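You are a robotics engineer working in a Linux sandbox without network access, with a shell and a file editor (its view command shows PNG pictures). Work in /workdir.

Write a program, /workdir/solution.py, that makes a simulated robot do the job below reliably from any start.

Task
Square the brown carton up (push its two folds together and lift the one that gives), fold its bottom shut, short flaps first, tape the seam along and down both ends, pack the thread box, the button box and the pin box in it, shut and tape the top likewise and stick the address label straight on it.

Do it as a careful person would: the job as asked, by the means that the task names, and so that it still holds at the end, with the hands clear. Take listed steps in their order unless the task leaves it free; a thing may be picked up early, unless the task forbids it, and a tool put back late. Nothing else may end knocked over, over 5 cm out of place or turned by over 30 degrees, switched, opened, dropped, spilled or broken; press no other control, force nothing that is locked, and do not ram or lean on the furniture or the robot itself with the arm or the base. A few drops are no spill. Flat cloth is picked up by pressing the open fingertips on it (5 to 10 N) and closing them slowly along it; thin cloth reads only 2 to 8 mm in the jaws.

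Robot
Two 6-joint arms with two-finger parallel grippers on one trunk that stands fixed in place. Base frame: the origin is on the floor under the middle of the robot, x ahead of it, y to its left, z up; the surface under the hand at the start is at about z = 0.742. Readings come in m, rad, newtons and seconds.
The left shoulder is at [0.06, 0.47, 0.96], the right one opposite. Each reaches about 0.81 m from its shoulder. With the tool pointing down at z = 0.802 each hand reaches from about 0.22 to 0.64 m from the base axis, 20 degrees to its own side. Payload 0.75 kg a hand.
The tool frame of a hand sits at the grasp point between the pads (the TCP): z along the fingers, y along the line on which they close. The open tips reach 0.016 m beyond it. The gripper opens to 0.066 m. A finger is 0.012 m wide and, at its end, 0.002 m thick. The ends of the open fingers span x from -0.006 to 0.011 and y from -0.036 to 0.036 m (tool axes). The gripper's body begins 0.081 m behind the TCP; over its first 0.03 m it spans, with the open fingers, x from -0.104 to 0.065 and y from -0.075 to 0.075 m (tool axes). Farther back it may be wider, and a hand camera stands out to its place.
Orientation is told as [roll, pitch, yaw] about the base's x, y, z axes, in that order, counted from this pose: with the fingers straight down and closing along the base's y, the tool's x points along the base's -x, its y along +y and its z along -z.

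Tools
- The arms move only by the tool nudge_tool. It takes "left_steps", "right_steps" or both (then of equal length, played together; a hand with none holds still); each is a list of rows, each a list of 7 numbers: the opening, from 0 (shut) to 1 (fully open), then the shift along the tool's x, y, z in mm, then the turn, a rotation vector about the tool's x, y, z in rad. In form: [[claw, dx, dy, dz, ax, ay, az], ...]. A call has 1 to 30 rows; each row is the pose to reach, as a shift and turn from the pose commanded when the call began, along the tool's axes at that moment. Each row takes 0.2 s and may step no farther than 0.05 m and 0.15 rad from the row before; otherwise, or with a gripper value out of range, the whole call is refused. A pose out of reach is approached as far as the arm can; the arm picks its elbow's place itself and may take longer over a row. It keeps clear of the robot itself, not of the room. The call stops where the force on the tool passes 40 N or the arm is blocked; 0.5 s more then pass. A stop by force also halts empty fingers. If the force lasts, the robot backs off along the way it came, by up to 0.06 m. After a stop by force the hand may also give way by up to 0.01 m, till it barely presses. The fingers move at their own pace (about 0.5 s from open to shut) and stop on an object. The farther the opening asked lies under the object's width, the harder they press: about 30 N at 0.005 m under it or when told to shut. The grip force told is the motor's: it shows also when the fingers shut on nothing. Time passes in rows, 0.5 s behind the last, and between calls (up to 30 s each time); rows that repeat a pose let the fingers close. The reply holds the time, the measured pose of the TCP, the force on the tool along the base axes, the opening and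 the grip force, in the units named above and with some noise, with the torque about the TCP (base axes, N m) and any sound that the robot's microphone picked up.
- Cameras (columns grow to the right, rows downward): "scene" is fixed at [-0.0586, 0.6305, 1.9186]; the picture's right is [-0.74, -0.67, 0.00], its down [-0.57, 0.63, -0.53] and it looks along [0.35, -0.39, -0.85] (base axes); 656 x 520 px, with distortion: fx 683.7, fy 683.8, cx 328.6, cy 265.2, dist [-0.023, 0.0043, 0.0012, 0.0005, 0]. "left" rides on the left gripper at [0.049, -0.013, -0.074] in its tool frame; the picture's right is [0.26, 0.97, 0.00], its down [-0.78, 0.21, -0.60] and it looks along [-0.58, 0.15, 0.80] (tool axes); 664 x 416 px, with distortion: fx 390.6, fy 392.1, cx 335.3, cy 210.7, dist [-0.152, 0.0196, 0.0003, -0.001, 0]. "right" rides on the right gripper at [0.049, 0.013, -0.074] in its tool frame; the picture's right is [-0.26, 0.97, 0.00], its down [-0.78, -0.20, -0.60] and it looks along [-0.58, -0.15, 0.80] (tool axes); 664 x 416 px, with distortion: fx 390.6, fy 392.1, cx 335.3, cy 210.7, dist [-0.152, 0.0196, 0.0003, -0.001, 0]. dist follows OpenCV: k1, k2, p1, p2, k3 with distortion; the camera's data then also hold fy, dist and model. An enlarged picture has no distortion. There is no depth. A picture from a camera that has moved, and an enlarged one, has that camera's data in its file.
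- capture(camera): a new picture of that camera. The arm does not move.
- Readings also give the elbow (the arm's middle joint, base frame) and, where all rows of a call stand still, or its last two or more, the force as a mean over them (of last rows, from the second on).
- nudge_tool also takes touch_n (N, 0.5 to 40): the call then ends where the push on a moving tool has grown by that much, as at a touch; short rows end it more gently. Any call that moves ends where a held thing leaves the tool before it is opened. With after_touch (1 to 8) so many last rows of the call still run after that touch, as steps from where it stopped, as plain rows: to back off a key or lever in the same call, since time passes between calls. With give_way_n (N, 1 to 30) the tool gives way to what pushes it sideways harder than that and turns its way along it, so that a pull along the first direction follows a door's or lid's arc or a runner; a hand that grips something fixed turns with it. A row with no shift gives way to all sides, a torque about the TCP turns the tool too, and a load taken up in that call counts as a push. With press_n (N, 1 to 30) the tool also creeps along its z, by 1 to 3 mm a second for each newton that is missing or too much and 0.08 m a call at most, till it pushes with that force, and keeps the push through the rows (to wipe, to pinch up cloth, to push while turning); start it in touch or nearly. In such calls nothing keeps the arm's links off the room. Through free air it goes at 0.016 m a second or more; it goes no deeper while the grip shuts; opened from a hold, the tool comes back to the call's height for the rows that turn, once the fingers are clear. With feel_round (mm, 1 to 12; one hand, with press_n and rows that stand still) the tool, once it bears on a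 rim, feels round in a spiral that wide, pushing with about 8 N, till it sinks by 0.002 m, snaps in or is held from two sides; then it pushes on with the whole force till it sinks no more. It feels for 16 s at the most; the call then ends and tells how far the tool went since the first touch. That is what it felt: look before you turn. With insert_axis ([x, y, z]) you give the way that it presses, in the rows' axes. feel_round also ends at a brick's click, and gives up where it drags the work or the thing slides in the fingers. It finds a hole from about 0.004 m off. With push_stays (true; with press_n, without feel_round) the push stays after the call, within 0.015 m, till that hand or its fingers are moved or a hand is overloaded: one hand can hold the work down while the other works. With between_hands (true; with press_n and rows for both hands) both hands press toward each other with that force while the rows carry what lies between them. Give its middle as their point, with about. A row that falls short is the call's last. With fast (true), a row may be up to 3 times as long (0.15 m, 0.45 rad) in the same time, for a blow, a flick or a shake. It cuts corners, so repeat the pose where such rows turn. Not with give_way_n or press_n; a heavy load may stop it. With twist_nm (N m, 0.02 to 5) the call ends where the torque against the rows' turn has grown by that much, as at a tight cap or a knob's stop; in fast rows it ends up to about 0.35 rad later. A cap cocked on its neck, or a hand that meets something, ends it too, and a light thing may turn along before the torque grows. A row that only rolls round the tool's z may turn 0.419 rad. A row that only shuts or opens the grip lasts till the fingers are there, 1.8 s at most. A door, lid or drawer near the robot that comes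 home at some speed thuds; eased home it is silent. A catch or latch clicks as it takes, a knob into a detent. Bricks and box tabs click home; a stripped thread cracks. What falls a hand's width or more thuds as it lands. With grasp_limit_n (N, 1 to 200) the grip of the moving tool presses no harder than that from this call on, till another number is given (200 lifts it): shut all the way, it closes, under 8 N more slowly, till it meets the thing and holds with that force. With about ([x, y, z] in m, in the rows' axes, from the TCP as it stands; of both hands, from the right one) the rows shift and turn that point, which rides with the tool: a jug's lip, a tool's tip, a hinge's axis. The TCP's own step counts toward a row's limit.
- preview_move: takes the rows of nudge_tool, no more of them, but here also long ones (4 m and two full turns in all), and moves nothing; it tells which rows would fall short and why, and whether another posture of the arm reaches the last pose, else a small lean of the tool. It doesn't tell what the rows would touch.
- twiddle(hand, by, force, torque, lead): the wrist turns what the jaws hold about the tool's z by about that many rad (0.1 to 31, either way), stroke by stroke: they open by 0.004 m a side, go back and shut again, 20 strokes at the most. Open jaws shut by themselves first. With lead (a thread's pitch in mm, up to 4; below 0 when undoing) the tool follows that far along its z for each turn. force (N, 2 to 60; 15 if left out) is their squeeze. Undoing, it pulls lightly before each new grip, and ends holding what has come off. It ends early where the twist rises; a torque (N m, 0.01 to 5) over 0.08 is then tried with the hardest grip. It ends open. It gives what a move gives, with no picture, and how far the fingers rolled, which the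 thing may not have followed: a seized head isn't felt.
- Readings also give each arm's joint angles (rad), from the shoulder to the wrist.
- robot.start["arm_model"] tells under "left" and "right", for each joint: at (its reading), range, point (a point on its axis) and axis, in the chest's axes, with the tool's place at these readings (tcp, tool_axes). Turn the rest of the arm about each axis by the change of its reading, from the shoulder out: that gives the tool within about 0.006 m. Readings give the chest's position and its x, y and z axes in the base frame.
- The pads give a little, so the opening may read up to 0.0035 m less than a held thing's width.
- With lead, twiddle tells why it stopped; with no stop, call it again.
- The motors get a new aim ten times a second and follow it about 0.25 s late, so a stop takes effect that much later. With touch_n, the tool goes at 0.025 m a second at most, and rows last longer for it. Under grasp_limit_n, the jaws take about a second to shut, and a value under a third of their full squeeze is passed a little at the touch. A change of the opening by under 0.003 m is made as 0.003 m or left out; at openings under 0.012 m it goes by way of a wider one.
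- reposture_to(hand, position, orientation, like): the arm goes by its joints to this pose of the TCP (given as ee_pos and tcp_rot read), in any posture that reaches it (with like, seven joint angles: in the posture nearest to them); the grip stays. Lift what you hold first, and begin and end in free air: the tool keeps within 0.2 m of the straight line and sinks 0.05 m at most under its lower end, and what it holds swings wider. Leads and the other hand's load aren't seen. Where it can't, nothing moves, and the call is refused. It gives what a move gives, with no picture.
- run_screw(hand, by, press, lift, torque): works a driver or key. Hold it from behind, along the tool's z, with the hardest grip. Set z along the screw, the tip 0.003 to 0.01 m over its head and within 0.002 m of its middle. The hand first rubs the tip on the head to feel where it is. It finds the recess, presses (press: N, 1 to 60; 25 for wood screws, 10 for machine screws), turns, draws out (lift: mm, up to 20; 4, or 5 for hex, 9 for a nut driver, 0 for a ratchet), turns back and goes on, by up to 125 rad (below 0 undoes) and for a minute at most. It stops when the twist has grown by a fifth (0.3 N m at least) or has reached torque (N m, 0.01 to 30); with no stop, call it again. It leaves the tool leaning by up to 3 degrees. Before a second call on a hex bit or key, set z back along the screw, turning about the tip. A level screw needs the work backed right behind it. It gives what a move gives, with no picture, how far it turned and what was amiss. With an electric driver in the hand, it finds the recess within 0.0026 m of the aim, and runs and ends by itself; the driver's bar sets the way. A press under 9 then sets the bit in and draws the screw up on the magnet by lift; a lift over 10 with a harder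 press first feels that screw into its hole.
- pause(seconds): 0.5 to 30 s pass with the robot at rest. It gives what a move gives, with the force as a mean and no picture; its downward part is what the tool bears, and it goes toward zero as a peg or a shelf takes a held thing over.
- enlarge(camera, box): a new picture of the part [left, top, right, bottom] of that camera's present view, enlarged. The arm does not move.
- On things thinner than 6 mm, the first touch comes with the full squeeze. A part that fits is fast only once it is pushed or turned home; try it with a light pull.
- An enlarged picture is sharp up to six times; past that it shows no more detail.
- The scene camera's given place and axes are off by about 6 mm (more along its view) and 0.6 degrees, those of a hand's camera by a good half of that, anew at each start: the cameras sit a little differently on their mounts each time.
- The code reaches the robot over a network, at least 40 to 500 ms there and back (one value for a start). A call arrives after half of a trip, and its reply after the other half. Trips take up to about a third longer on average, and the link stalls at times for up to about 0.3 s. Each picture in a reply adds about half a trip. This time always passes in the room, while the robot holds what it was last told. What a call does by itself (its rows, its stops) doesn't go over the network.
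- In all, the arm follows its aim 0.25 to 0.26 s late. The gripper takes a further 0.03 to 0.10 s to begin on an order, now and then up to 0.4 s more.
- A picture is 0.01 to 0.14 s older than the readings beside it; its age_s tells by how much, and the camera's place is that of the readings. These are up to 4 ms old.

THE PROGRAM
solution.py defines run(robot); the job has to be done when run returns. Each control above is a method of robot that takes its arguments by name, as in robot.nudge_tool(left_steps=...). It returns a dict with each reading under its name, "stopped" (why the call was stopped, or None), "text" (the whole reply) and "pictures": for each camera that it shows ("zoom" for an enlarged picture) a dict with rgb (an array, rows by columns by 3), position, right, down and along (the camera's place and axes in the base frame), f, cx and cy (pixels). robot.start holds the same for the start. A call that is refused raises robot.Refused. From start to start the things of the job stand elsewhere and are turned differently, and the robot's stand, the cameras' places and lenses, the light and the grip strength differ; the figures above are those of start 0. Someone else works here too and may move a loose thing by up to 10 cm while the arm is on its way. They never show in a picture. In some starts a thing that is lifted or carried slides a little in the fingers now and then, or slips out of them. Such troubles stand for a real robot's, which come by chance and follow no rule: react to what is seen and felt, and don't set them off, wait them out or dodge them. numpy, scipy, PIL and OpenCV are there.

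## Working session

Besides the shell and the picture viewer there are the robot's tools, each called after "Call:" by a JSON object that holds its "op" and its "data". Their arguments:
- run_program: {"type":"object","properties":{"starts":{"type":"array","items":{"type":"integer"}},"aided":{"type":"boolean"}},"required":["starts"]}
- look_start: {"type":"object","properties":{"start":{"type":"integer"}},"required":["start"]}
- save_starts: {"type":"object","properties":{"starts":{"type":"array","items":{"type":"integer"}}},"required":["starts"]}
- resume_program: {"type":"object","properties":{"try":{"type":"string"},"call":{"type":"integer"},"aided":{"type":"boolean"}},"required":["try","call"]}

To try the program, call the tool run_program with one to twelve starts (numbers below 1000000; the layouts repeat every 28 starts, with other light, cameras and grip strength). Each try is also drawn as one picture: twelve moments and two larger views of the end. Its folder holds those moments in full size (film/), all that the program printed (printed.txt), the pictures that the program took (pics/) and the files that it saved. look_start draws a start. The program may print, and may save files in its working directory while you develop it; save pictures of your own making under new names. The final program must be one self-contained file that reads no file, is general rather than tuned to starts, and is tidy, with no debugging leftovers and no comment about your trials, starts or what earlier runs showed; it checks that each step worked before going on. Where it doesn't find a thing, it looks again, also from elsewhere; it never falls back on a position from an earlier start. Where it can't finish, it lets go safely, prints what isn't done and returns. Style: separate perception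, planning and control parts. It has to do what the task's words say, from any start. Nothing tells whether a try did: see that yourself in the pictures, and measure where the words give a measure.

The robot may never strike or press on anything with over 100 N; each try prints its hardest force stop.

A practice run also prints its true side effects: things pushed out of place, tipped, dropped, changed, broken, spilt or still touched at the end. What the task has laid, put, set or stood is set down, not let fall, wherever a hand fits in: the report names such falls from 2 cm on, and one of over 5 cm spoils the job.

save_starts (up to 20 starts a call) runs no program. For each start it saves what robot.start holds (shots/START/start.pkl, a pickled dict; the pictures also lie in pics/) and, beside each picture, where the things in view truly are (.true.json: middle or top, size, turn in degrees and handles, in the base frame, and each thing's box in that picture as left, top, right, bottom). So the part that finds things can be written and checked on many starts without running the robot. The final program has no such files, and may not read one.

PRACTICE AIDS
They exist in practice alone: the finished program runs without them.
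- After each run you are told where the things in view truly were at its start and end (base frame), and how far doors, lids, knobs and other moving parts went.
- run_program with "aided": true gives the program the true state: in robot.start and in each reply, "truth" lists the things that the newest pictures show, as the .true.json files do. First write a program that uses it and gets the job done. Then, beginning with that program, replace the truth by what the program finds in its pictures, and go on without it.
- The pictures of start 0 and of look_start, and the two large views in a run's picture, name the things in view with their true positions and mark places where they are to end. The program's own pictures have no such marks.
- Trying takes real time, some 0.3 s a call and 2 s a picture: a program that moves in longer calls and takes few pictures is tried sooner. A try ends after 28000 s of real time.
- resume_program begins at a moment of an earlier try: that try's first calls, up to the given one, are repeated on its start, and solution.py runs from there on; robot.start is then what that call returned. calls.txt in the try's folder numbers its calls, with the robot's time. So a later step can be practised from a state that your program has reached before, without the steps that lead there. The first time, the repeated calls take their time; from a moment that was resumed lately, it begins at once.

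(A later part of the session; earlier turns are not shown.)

Call:
{"op": "resume_program", "data": {"try": "047_start15", "call": 254, "aided": true}}

```text
start 15: the program ran to its end; ended at 376 s after 25 calls; force stops 0; side effects: none; picture: runs/048_start15/film.png
truly, at the start (base frame, m): brown carton middle [0.463, 0.07, 0.744], turned -90.0 degrees; thread box middle [0.415, 0.301, 0.757], turned -29.0 degrees; brown carton inside top [0.421, 0.07, 0.815], turned -90.0 degrees; button box middle [0.637, 0.262, 0.756], turned -46.0 degrees; pin box middle [0.379, 0.451, 0.753], turned -121.0 degrees; address label middle [0.354, -0.325, 0.815], turned -98.0 degrees; brown carton back bottom flap middle [0.378, -0.07, 0.753], turned to 0.0 degrees (shut 90.0, open 0.0); brown carton left bottom flap middle [0.383, 0.1, 0.75], turned to 0.0 degrees (shut 90.0, open 0.0); brown carton front bottom flap middle [0.379, 0.07, 0.744], turned to 0.0 degrees (shut 90.0, open 0.0); brown carton back wall middle [0.462, -0.07, 0.753], turned to 178.0 degrees (shut 90.0, open 0.0); brown carton left wall middle [0.463, 0.1, 0.75], turned to 2.0 degrees (shut 90.0, open 0.0); brown carton left top flap middle [0.543, 0.099, 0.75], turned to 0.0 degrees (shut 90.0, open 0.0); brown carton back top flap middle [0.546, -0.071, 0.753], turned to 0.0 degrees (shut 90.0, open 0.0); brown carton front top flap middle [0.547, 0.069, 0.744], turned to 0.0 degrees (shut 90.0, open 0.0); label feeder middle [0.386, -0.329, 0.777], turned -98.0 degrees
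truly, at the end (base frame, m): brown carton middle [0.49, -0.015, 0.792], turned -102.0 degrees; thread box middle [0.413, 0.309, 0.757], turned -27.0 degrees; button box middle [0.637, 0.262, 0.756], turned -46.0 degrees; pin box middle [0.379, 0.451, 0.753], turned -121.0 degrees; address label middle [0.354, -0.325, 0.815], turned -98.0 degrees; brown carton left wall middle [0.441, 0.099, 0.792], turned to 88.9 degrees (shut 90.0, open 0.0); brown carton right wall middle [0.398, -0.1, 0.792], turned to 88.9 degrees (shut 90.0, open 0.0); brown carton right top flap middle [0.398, -0.1, 0.872], turned to -0.0 degrees (shut 90.0, open 0.0); brown carton left top flap middle [0.441, 0.099, 0.872], turned to 0.0 degrees (shut 90.0, open 0.0); brown carton right bottom flap middle [0.405, -0.065, 0.748], turned to 89.9 degrees (shut 90.0, open 0.0); brown carton back wall middle [0.349, 0.013, 0.792], turned to 91.1 degrees (shut 90.0, open 0.0); brown carton front top flap middle [0.489, -0.015, 0.876], turned to 1.2 degrees (shut 90.0, open 0.0); brown carton back top flap middle [0.35, 0.013, 0.876], turned to 1.4 degrees (shut 90.0, open 0.0); brown carton back bottom flap middle [0.384, 0.006, 0.744], turned to 90.3 degrees (shut 90.0, open 0.0); brown carton front bottom flap middle [0.455, -0.007, 0.744], turned to 90.2 degrees (shut 90.0, open 0.0); label feeder middle [0.386, -0.329, 0.777], turned -98.0 degrees
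truly, parts that move: brown carton back bottom flap turns from 90 (shut) to 0 (open) degrees: 0 at the start, 0 to 90.3 on the way, 90.3 at the end; brown carton left bottom flap turns from 90 (shut) to 0 (open) degrees: 0 at the start, 0 to 90 on the way, 89.9 at the end; brown carton front bottom flap turns from 90 (shut) to 0 (open) degrees: 0 at the start, 0 to 90.3 on the way, 90.2 at the end; brown carton back wall turns from 90 (shut) to 0 (open) degrees: 178 at the start, 90.9 to 178 on the way, 91.1 at the end; brown carton left wall turns from 90 (shut) to 0 (open) degrees: 2 at the start, 2 to 89.1 on the way, 88.9 at the end; brown carton left top flap turns from 90 (shut) to 0 (open) degrees: 0 at the start, 0 to 0 on the way, 0 at the end; brown carton back top flap turns from 90 (shut) to 0 (open) degrees: 0 at the start, 0 to 1.4 on the way, 1.4 at the end; brown carton front top flap turns from 90 (shut) to 0 (open) degrees: 0 at the start, 0 to 1.3 on the way, 1.2 at the end
```

```bash
cd /workdir; dev/L 200 | sed 's/Kbf=90 //; s/lbf=90 lw=89//; s/rbf=90//; s/rw=89//' | grep -v -e check; dev/V 4 .6 'zoom' 8
```

```text
/workdir/runs/048_start15
[261] near l p[0.3776 0.0993 0.8568] e[-1  1 -2] r[0 0 0] F[ 6 -4 -7] g46 | r p[ 0.4715 -0.14    0.8622] e[ 1 -1  1] r[0 0 0] F[14  6 -5] g47 | 
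       fbf=90   ([0.382, -0.081, 0.861], -32.0, 90)
     [('right bottom flap', [0.477, -0.056, 0.905]), ('left bottom flap', [0.365, 0.014, 0.905])]
CKPT near call 261
[264] squeeze l p[0.3834 0.0871 0.8564] e[ 0  0 -2] r[0 0 0] F[-2  8 -3] g47 | r p[ 0.4745 -0.136   0.8643] e[ 8 -8  3] r[ 0  0 -1] F[  6 -10  -3] g46 | 
       fbf=90    ([0.385, -0.086, 0.862], -30.0, 90)
     [('right bottom flap', [0.479, -0.057, 0.907]), ('left bottom flap', [0.364, 0.009, 0.906])]
[266] 4 l p[0.3804 0.0875 0.9141] e[-3  0 -4] r[0 0 0] F[-4 11 -9] g47 | r p[ 0.4732 -0.1354  0.9233] e[ 7 -7  2] r[ 0  0 -1] F[ 6 -9 -5] g46 | 
       fbf=90    ([0.383, -0.086, 0.922], -30.0, 91)
     [('right bottom flap', [0.478, -0.056, 0.966]), ('left bottom flap', [0.363, 0.009, 0.965])]
[268] 9 l p[0.3745 0.0928 0.9255] e[-7 -3 -5] r[ 1  0 -1] F[-3  6  4] g47 | r p[ 0.4602 -0.1308  0.9368] e[ 3 -3  5] r[ 1 -1  0] F[ 5 -7  5] g46 | 
       fbf=90    ([0.386, -0.078, 0.886], -39.0, 53)
     [('right bottom flap', [0.417, -0.074, 0.99]), ('left bottom flap', [0.326, -0.001, 0.928])]
   ! 269 ['stopped in row 1 (left hand): the held thing left the tool; the commanded pose is now the measured one']
[270] 13 l p[0.3736 0.0931 0.925 ] e[0 0 0] r[0 0 0] F[-3  2  1] g46 | r p[ 0.4602 -0.1319  0.9361] e[0 0 0] r[0 0 0] F[0 0 0] g45 | 
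       fbf=90    ([0.386, -0.079, 0.886], -39.0, 53)
     [('right bottom flap', [0.417, -0.075, 0.99]), ('left bottom flap', [0.325, -0.002, 0.928])]
[272] 17 l p[0.4    0.1129 0.906 ] e[ 4  6 -8] r[1 2 2] F[ -2  12 -11] g46 | r p[ 0.4709 -0.1271  0.9257] e[ 10 -10  12] r[ 1 -2 -1] F[  4 -12  -3] g45 | 
       fbf=90 ftf=1    ([0.487, -0.038, 0.87], -100.0, 70)
     [('right bottom flap', [0.393, -0.088, 0.894]), ('left bottom flap', [0.414, 0.025, 0.827])]
[274] 22 l p[0.4044 0.1215 0.8845] e[11 10 -3] r[0 1 3] F[10  6 -6] g46 | r p[ 0.4555 -0.1157  0.8917] e[ 6 -5  4] r[ 0 -1  0] F[15 -5 -3] g46 | 
       Ktf=1 fbf=90 ftf=1    ([0.497, -0.019, 0.876], -107.0, 101)
     [('right bottom flap', [0.416, -0.071, 0.826]), ('left bottom flap', [0.455, 0.055, 0.812])]
[276] 25 l p[0.4035 0.1199 0.8178] e[10  9  0] r[0 0 3] F[ 2 12  5] g47 | r p[ 0.4565 -0.1148  0.8245] e[ 7 -4  7] r[ 0 -2  1] F[  2 -13   4] g46 | 
       Ktf=1 fbf=90 ftf=1    ([0.495, -0.016, 0.814], -105.0, 98)
     [('right bottom flap', [0.414, -0.065, 0.762]), ('left bottom flap', [0.449, 0.062, 0.758])]
[279] free l p[0.3805 0.1591 0.8167] e[ 0  0 -1] r[0 0 0] F[ 8 -5 -6] g46 | r p[ 0.4688 -0.1579  0.8222] e[6 1 5] r[ 1 -1  0] F[11  5 -7] g45 | 
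       Ktf=1 fbf=90 ftf=1    ([0.49, -0.015, 0.792], -102.0, 90)
     [('left bottom flap', [0.434, 0.064, 0.748]), ('right bottom flap', [0.405, -0.065, 0.748])]
CKPT flipped call 279
```

View /workdir/view/a.png

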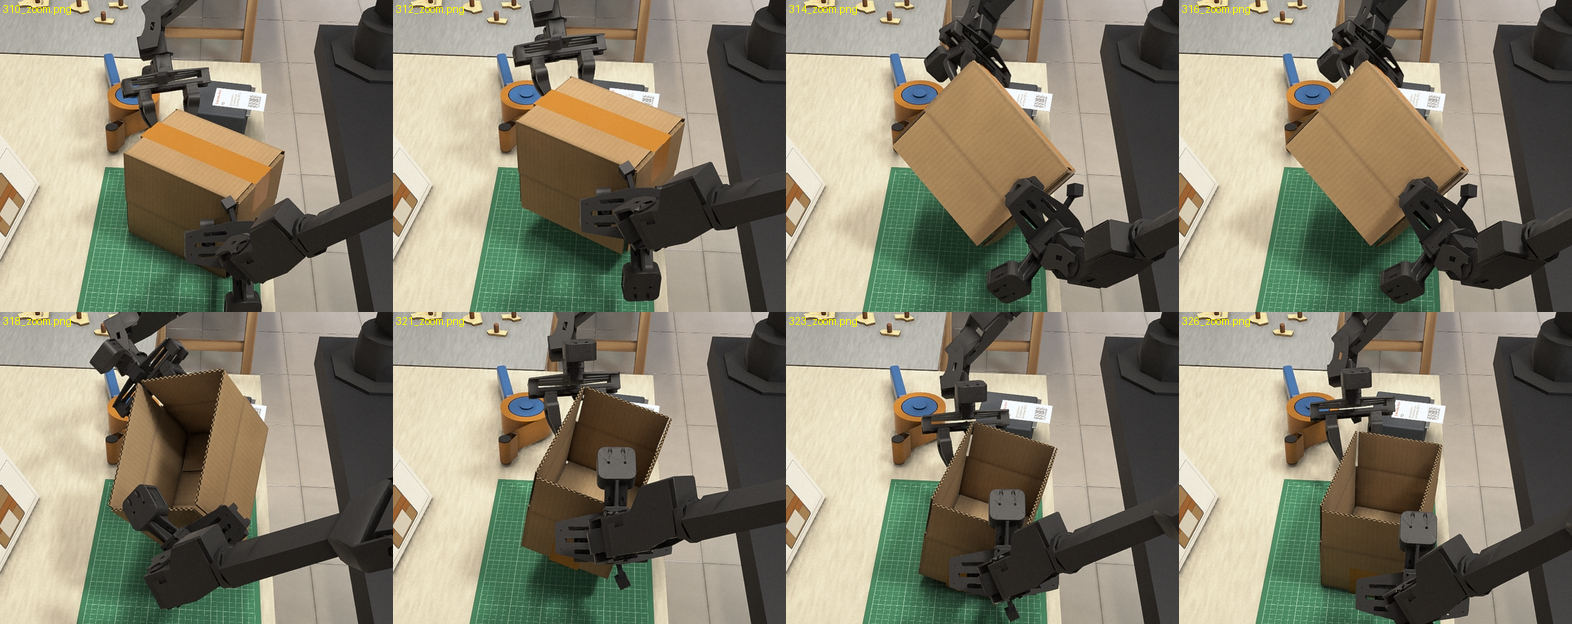

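```bash
cd /workdir
cat dev/model.py; python3 - <<'E'
import sys; sys.path.insert(0,'/workdir/dev')
from PIL import Image
import glob
print([f for f in glob.glob('/workdir/view/*')])
E
```

```text
from lib import *
from scipy.spatial import ConvexHull
import cv2, itertools
def box(x,y,z): return A(list(itertools.product(x,y,z)),float)
def hand_parts(side,g):
    h=g*.033; P={}
    for s in (-1,1):
        P[f'finger{s}']=np.vstack([box((-.003,.009),(s*h,s*(h+.002)),(.016,)),box((-.027,.028),(s*h,s*(h+.02)),(-.054,)),box((-.02,.02),(s*h,s*(h+.022)),(-.078,))])
    c=-.013 if side=='left' else .013
    P['rail']=box((-.03,.032),(-.075,.075),(-.106,-.078)); P['cam']=box((.03,.066),(c-.012,c+.012),(-.094,-.070))
    P['d405']=box((-.118,-.06),(-.022,.022),(-.14,-.092)); P['mount']=box((-.06,-.03),(-.02,.02),(-.135,-.085)); P['wrist']=box((-.032,.04),(-.035,.035),(-.22,-.106))
    return P
def arm_parts(side,p,R,g):
    P={side[0]+':'+k:v@R.T+p for k,v in hand_parts(side,g).items()}
    q=ik(side,p,R)
    if q is not None:
        Ra=rv([0,0,q[0]]); U=Ra@rv([0,q[1]+.196,0]); F=Ra@rv([0,q[1]+q[2],0]); E=SH[side]+.3058*U[:,2]
        P[side[0]+':upper']=box((-.025,.025),(-.03,.03),(0,.3))@U.T+SH[side]
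        P[side[0]+':fore']=box((-.025,.025),(-.025,.025),(-.02,.2))@F.T+E; P[side[0]+':fore2']=box((-.035,.035),(-.035,.035),(.2,.32))@F.T+E
    return P
def obox(c,size,R): s=A(size)/2; return box((-s[0],s[0]),(-s[1],s[1]),(-s[2],s[2]))@R.T+c
_F={}
def sep(a,b):
    """lower bound of distance (negative: overlap) between convex point sets, by separating axes"""
    def axes(v):
        H=ConvexHull(v); n=np.unique(np.round(H.equations[:,:3],3),axis=0); return n
    na,nb=axes(a),axes(b); N=np.vstack([na,nb,np.cross(na[:,None],nb[None]).reshape(-1,3),a.mean(0)-b.mean(0)])
    L=np.linalg.norm(N,axis=1); N=N[L>1e-3]/L[L>1e-3,None]; pa,pb=a@N.T,b@N.T
    return max((pa.min(0)-pb.max(0)).max(),(pb.min(0)-pa.max(0)).max())
def clash(P,Q,lim=.01):
    o=[]
    for k,a in P.items():
        for m,b in Q.items():
            if ((a.min(0)-b.max(0)>lim)|(b.min(0)-a.max(0)>lim)).any(): continue
            d=sep(a,b)
            if d<lim: o.append((k,m,int(round(d*1000))))
    return o
def draw(P,views=((-90,0),(0,0),(0,90)),c=(.42,0,.88),half=.33,px=460):
    """views: (heading of sight, pitch down)"""
    out=[]
    for hd,pt in views:
        V=Rz(hd)@Ry(pt); al,ri,up=V[:,0],-V[:,1],V[:,2]; im=np.full((px,px,3),235,np.uint8); zb=np.full((px,px),9.); yy,xx=np.mgrid[:px,:px]
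        for k,v in P.items():
            col=A({'l':(200,110,90),'r':(90,110,200),'c':(90,150,200),'g':(40,140,240)}.get(k[0],(140,150,140)) if k[1]==':' else (140,150,140))
            H=ConvexHull(v); w=np.c_[(v-c)@ri/half*px/2+px/2,-(v-c)@up/half*px/2+px/2,(v-c)@al]
            for s,e in zip(H.simplices,H.equations):
                if e[:3]@al>-1e-3: continue
                m=np.zeros((px,px),np.uint8); cv2.fillConvexPoly(m,np.int32(w[s,:2].round()),1); m=m>0
                try: co=np.linalg.solve(np.c_[w[s,:2],np.ones(3)],w[s,2])
                except Exception: continue
                z=np.clip(co[0]*xx+co[1]*yy+co[2],w[s,2].min(),w[s,2].max()); m&=z<zb; zb[m]=z[m]; im[m]=np.clip(col*(.75+.35*e[:3]@unit([-.5,.3,.8])),0,255)
        out.append(im)
    return np.hstack(out)
['/workdir/view/m0.png', '/workdir/view/a.png', '/workdir/view/m1.png', '/workdir/view/b.png']
```

```bash
cd /workdir; ls; wc -l dev/*.py
```

```text
dev
pics
runs
shots
solution.py
start0
view
   43 dev/fake.py
   17 dev/fitk.py
  197 dev/lib.py
   53 dev/model.py
   11 dev/mont.py
  117 dev/plan.py
   17 dev/rect.py
   77 dev/steps.py
   10 dev/tab.py
  542 total
```

```bash
cd /workdir; cat dev/lib.py
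```

```text
import numpy as np, pickle, os, sys
from scipy.spatial.transform import Rotation as Rot
np.set_printoptions(precision=4,suppress=True,linewidth=200)
A=np.array
R0=np.diag([-1.,1,-1]); X,Y,Z=np.eye(3)
def unit(v): v=A(v,float); return v/np.linalg.norm(v)
def rv(v): return Rot.from_rotvec(v).as_matrix()
def lg(R): return Rot.from_matrix(R).as_rotvec()
def Rz(a): return rv([0,0,np.radians(a)])
def Rx(a): return rv([np.radians(a),0,0])
def Ry(a): return rv([0,np.radians(a),0])
def from_rpy(r): return Rot.from_euler('xyz',r).as_matrix()@R0
def to_rpy(R): return Rot.from_matrix(R@R0).as_euler('xyz')
def ori(head,tilt,roll=0):
    """tool leaning by tilt from straight down, tip toward heading head; roll about own z"""
    return Rz(head)@Ry(-tilt)@R0@Rz(roll)
def zy(z,y):
    z=unit(z); y=unit(A(y,float)-z*np.dot(y,z)); return np.column_stack([np.cross(y,z),y,z])
SH={'left':A([.06,.47,.96]),'right':A([.06,-.47,.96])}
LO=A([-3.05,-1.815,.035,-3.05,-1.83,-3.05]); HI=A([3.05,1.2217,3.1,3.05,2.199,3.05])
def ik(side,p,R,near=None):
    w=A(p)-0.2*R[:,2]-SH[side]; az=np.arctan2(w[1],w[0]); r=np.hypot(w[0],w[1]); d=np.hypot(r,w[2])
    if d>0.6055: return None
    a=np.arctan2(r,w[2])-np.arccos((0.3058**2+d*d-.09)/(2*.3058*d))
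    f=np.arctan2(r-.3058*np.sin(a),w[2]-.3058*np.cos(a))
    q1=a-.196; q3=f-q1
    M=(rv([0,0,az])@rv([0,f,0])).T@R
    e=A([np.arctan2(M[1,2],M[0,2]),np.arccos(np.clip(M[2,2],-1,1)),np.arctan2(M[2,1],-M[2,0])])
    n=A([0,1,0.]) if near is None else near[3:]
    c=[n+(x-n+np.pi)%(2*np.pi)-np.pi for x in (e,A([e[0]+np.pi,-e[1],e[2]+np.pi]))]
    return np.r_[az,q1,q3,min(c,key=lambda x:np.abs(x-n).sum())]
def chain(side,q):
    S=SH[side]; Ra=rv([0,0,q[0]]); ay=Ra[:,1]
    E=S+Ra@rv([0,q[1]+.196,0])[:,2]*.3058; F=Ra@rv([0,q[1]+q[2],0]); W=E+.3*F[:,2]
    G=F@rv([0,0,q[3]]); Rt=G@rv([0,q[4],0]); P=W+.2*Rt[:,2]
    return A([Z,ay,ay,F[:,2],G[:,1],Rt[:,2]]),A([S,S,E,W,W,W]),P,Rt@rv([0,0,q[5]])
def fk(side,q): return chain(side,q)[2:]
def jac(side,q):
    ax,pt,P,R=chain(side,q); return np.c_[np.cross(ax,P-pt),ax].T
KP=A([75,380,400,65,170,30.]); FR=A([.003,.013,.007,.004,.005,.007])
LOAD={'left':(0,np.zeros(3)),'right':(0,np.zeros(3))}
def grav(side,q):
    ax,pt,P,R=chain(side,q); S,E,W=pt[0],pt[2],pt[3]; t=np.zeros(6)
    for m,c,n in ((.79,S+(E-S)*.69,2),(.73,E+(W-E)*.62,4),(.705,W+.1*R[:,2]-.008*R[:,0],6),(LOAD[side][0],P+R@LOAD[side][1],6)):
        t[:n]+=(ax[:n]*np.cross(c-pt[:n],[0,0,-9.81*m])).sum(1)
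    return t
LOG=open('log.txt','a',buffering=1); TR=open('trace.pkl','ab')
def log(*a): print(*a,file=LOG)
SKIP=('left_','right_','time_s','chest','left joints','right joints','stops so far')
class Bot:
    """aim: where the hand is meant to be (as read); cmd: pose commanded; push: force it is meant to exert"""
    KEYS=('cmd','aim','grip','n','dir','push','mem','bias')
    def __init__(s,robot,state=None):
        s.r=robot; s.last=robot.start; s.n=0; s.mem={}
        if state: s.__dict__.update(pickle.load(open(state,'rb')))
        else:
            s.cmd={h:(A(s.last[h+'_ee_pos']),R0.copy()) for h in SH}; s.grip={h:1. for h in SH}
            s.aim={h:s.pose(h) for h in SH}; s.dir={h:np.zeros(6) for h in SH}; s.push={h:np.zeros(3) for h in SH}
            s.mem['scene']=robot.start['pictures']['scene']
            s.bias={h:np.zeros(6) for h in SH}
            for h in SH: s.sync(h,s.pose(h)[0]+.02*Z,R0)
    def sync(s,h,p,R,**k):
        s.call('reposture_to',hand=h,position=[float(x) for x in p],orientation=[float(x) for x in to_rpy(R)],**k)
        s.cmd[h]=(A(p,float),R.copy()); s.aim[h]=s.pose(h); s.push[h]=np.zeros(3); s.bias[h]=np.zeros(6)
        q=s.q(h); s.dir[h]=np.clip((ik(h,p,R,q)-q+grav(h,q)/KP)/FR,-1,1)
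    def settle(s,*hs,tol=.001,n=3):
        for i in range(n):
            W={}
            for h in hs:
                p,R=s.pose(h)
                if np.linalg.norm(p-s.aim[h][0])>tol:
                    q=s.q(h); e=ik(h,*s.aim[h],q)-q; e[np.abs(e)<.001]=0
                    d=np.where(e!=0,np.sign(e),s.dir[h]); s.bias[h]=s.bias[h]+e*np.where(d*s.dir[h]>0,1,.5); s.dir[h]=d; W[h]=s.aim[h]
            if not W: break
            s.go(**W)
    def point(s,h,pose=None):
        p,R=pose or s.pose(h); return p+R@s.mem.get('at'+h,np.zeros(3))
    def trim(s,h,normal=np.zeros(3),tol=.002,n=3):
        for i in range(n):
            e=s.point(h,s.aim[h])-s.point(h); e-=normal*(e@normal)
            if np.linalg.norm(e)<tol or os.getcwd()=='/tmp/fake': break
            e*=min(1,.015/np.linalg.norm(e))
            q=s.q(h); s.bias[h]=s.bias[h]+ik(h,s.aim[h][0]+e*.9,s.aim[h][1],q)-ik(h,*s.aim[h],q); s.go(**{h:s.aim[h]})
    def save(s,name):
        pickle.dump({k:getattr(s,k) for k in s.KEYS},open(name+'.pkl','wb')); log('CKPT',name,'call',s.n); pickle.dump(s.last.get('truth',[]),open(name+'.truth','wb'))
    def call(s,name,**k):
        r=getattr(s.r,name)(**k); s.n+=1
        if 'left_ee_pos' in r: s.last=r
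        if name!="nudge_tool" and r.get("heard"): log("   ! heard in",name,r["heard"])
        if name=='nudge_tool': pickle.dump((s.n,k,s.cmd,{a:b for a,b in r.items() if a!='pictures'}),TR); TR.flush()
        return r
    def pose(s,h): return A(s.last[h+'_ee_pos']),from_rpy(s.last[h+'_tcp_rot'])
    def q(s,h): return A(s.last[h+'_joint angles'])[[0,1,3,4,5,6]]*(A([-1,1,1,-1,1,-1]) if h=='left' else 1)
    def force(s,h): return A(s.last[h+'_contact_force'])
    def go(s,left=None,right=None,v=0.03,w=0.12,hold=0,**opt):
        """left/right: (p,R[,grip[,push]]) or list of these, of equal length"""
        W={h:(x if isinstance(x,list) else [x]) for h,x in (('left',left),('right',right)) if x is not None}
        cur={h:(*s.aim[h],s.grip[h],s.push[h]) for h in W}; path={h:[] for h in W}
        for i in range(len(next(iter(W.values())))):
            n=1; nx={}
            for h in W:
                t=tuple(W[h][i])+(None,)*3; nx[h]=tuple(c if a is None else A(a,float) for a,c in zip(t,cur[h]))
                n=max(n,*(int(np.ceil(x-1e-6)) for x in (np.linalg.norm(nx[h][0]-cur[h][0])/v,np.linalg.norm(lg(cur[h][1].T@nx[h][1]))/w,np.linalg.norm(nx[h][3]-cur[h][3])/4)))
            for h in W:
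                (p0,Ra,g0,f0),(p1,Rb,g1,f1)=cur[h],nx[h]; d=lg(Ra.T@Rb)
                path[h]+=[(p0+(p1-p0)*k/n,Ra@rv(d*k/n),g1,f0+(f1-f0)*k/n) for k in range(1,n+1)]
            cur=nx
        C={}
        for h in W:
            path[h]+=[path[h][-1]]*hold; q=ik(h,*s.aim[h],s.q(h)); d=s.dir[h]; C[h]=[]; prev=s.cmd[h]; f0=s.push[h]
            for i,(p,R,g,f) in enumerate(path[h]):
                q2=ik(h,p,R,q)
                if q2 is None or (q2<LO).any() or (q2>HI).any(): raise RuntimeError(f'{h} unreachable row {i}/{len(path[h])} {p} {q2}')
                if np.abs(q2-q).max()>.6: log('   fast joint',h,i,q,q2)
                d=np.clip(d+(q2-q)/.003,-1,1) if s.mem.get('at'+h) is not None else np.clip(d+(q2-q+jac(h,q2)[:3].T@(f-f0)/KP)/.003,-1,1); q=q2; f0=f
                pc,Rc=fk(h,q+(jac(h,q).T@np.r_[f,np.cross(R@s.mem.get('at'+h,np.zeros(3)),f)]-grav(h,q))/KP+FR*d+s.bias[h])
                e=pc-prev[0]; t=lg(prev[1].T@Rc); prev=(prev[0]+e*min(1,.049/max(1e-9,np.linalg.norm(e))),prev[1]@rv(t*min(1,.148/max(1e-9,np.linalg.norm(t)))))
                C[h].append((*prev,g,d))
        N=len(path[h]); k=int(np.ceil(N/30)); m=int(np.ceil(N/k))
        for a in range(0,N,m):
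            kw=dict(opt)
            for h in W:
                p0,Ra=s.cmd[h]
                kw[h+'_steps']=[[float(g),*map(float,1000*Ra.T@(p-p0)),*map(float,lg(Ra.T@R))] for p,R,g,d in C[h][a:a+m]]
            r=s.call('nudge_tool',**kw)
            extra=[l[:130] for l in r['text'].split('\n') if l and not l.startswith(SKIP) and 'as much as was asked' not in l]
            if extra: log('   !',s.n,extra)
            for h in W:
                rows=C[h][a:a+m]; i=len(rows)-1
                if r['stopped'] or 'out of reach' in r['text']:
                    pm=s.pose(h)[0]; P=A([s.cmd[h][0]]+[x[0] for x in rows]); best=None
                    for j in range(len(rows)):
                        e=P[j+1]-P[j]; t=np.clip((pm-P[j])@e/max(e@e,1e-12),0,1); x=P[j]+t*e
                        if best is None or np.linalg.norm(x-pm)<best[0]: best=(np.linalg.norm(x-pm),j,x)
                    i=best[1]; s.cmd[h]=(best[2],rows[i][1]); s.aim[h]=(pm,path[h][a+i][1]); s.push[h]=np.zeros(3)
                else: s.cmd[h]=rows[i][:2]; s.aim[h]=path[h][a+i][:2]; s.push[h]=path[h][a+i][3]
                s.grip[h]=rows[i][2]; s.dir[h]=rows[i][3]
            if 'commanded pose is now the measured' in r['text']:
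                s.cmd={h:s.pose(h) for h in SH}; s.aim=dict(s.cmd); s.push={h:np.zeros(3) for h in SH}
            if r['stopped'] or 'out of reach' in r['text']: return r
        return r
    def goq(s,h,p,R,g=None,near=None,**k):
        q0=ik(h,*s.aim[h],s.q(h)); q1=ik(h,p,R,q0 if near is None else near); n=int(np.abs(q1-q0).max()/.08)+1
        return s.go(**{h:[(*fk(h,q0+(q1-q0)*i/n),g) for i in range(1,n+1)]},**k)
    def by(s,h,d,**k): return s.go(**{h:(s.aim[h][0]+d,None)},**k)
    def feel(s,h,d,dist=.03,step=.003):
        """steps along d till the hand stays behind; returns where it stopped"""
        d=unit(d); s.by(h,step*d); lag0=(s.aim[h][0]-s.pose(h)[0])@d
        for i in range(int(dist/step)):
            s.by(h,step*d); lag=(s.aim[h][0]-s.pose(h)[0])@d
            if lag-lag0>step*.9: log('      feel',h,s.pose(h)[0],round(lag*1000,1),s.force(h).round(1)); return s.pose(h)[0]
            lag0=min(lag,lag0+.0005)
    def show(s,tag='',*hs):
        o=f'[{s.n}] {tag} '
        for h in hs or SH:
            p,R=s.pose(h); o+=f"{h[0]} p{p} e{np.round((p-s.aim[h][0])*1000).astype(int)} r{np.round(np.degrees(lg(R@s.aim[h][1].T))).astype(int)} F{s.force(h).round().astype(int)} g{s.last[h+'_grip_width']*1000:.0f} | "
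        log(o)
    def truth(s): return {t['name']:t for t in s.last.get('truth',[])}
    def cap(s,c='scene'):
        r=s.call('capture',camera=c); s.last=dict(s.last,truth=r.get('truth',[])); return r['pictures'][c]
    def zoom(s,p,rad,c='scene',cam=None):
        cam=cam or s.mem['scene']; d=A(p)-cam['position']; z=d@cam['along']; u=cam['f']*(d@cam['right'])/z+cam['cx']; v=cam['f']*(d@cam['down'])/z+cam['cy']; k=cam['f']*rad/z
        H,Wd=cam['rgb'].shape[:2]
        r=s.call('enlarge',camera=c,box=[int(max(0,u-k*1.25)),int(max(0,v-k)),int(min(Wd,u+k*1.25)),int(min(H,v+k))]); s.last=dict(s.last,truth=r.get('truth',[])); return r['pictures']['zoom']
    def angles(s,tag=''):
        T=s.truth(); o=' '.join(f"{''.join(w[0] if w!='back' else 'K' for w in n.split()[2:])}={t['now']:.0f}" for n,t in sorted(T.items()) if 'now' in t and (abs(t['now'])>.9 and 'back wall' not in n))
        c=T.get('brown carton'); log('     ',tag,o, (c['centre'],c['yaw'],c['tilt']) if c else '')
def tip(p,R,d=0.016): return A(p,float)-d*R[:,2]
def tube(b):
    """truth: A corner on the table, u, v, wall angle"""
    b.cap(); T=b.truth(); c=T['brown carton']; u=Rz(c['yaw'])[:,0]; C=A(c['centre']); C[2]=.7454
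    th=T['brown carton left wall']['now'] if 'brown carton left wall' in T else 180-T['brown carton back wall']['now']
    return C-.1*u,u,np.cross(Z,u),th,c['yaw']
def wall(u,t): t=np.radians(t); return np.cos(t)*u+np.sin(t)*Z

ROLLER=A([.141,-.0505,0]); 
def gunR(w,beta):
    W=Rz(w)[:,0]; T=np.cross(Z,W); g=-wall(T,beta); return np.column_stack([g,np.cross(-W,g),-W])
def gun_pose(t,R):
    """pose of the gun from its truth, R: first guess"""
    from scipy.optimize import least_squares
    c=A(t['centre']); h=A(t['handles'][0])-c
    def f(x):
        Q=rv(x)@R; g=Q[:,0]
        return np.r_[(Q@[-.094,-.0175,0]-h)/.001,(Q[2,2]-np.cos(np.radians(t['tilt'])))/.01,g@Rz(t['yaw'])[:,1]/.01,x/.5]
    Q=rv(least_squares(f,np.zeros(3)).x)@R; return c+Q@ROLLER,Q

def margin(side,path,near=None):
    """worst joint margin and least |wrist pitch| along poses"""
    q=near; m=9; s=9
    for p,R,*_ in path:
        q=ik(side,p,R,q)
        if q is None: return -9,0,None
        m=min(m,(q-LO).min(),(HI-q).min()); s=min(s,abs(q[4]))
    return round(m,2),round(s,2),q
def lerp(a,b,n):
    d=lg(a[1].T@b[1]); return [(a[0]+(b[0]-a[0])*k/n,a[1]@rv(d*k/n)) for k in range(1,n+1)]
```

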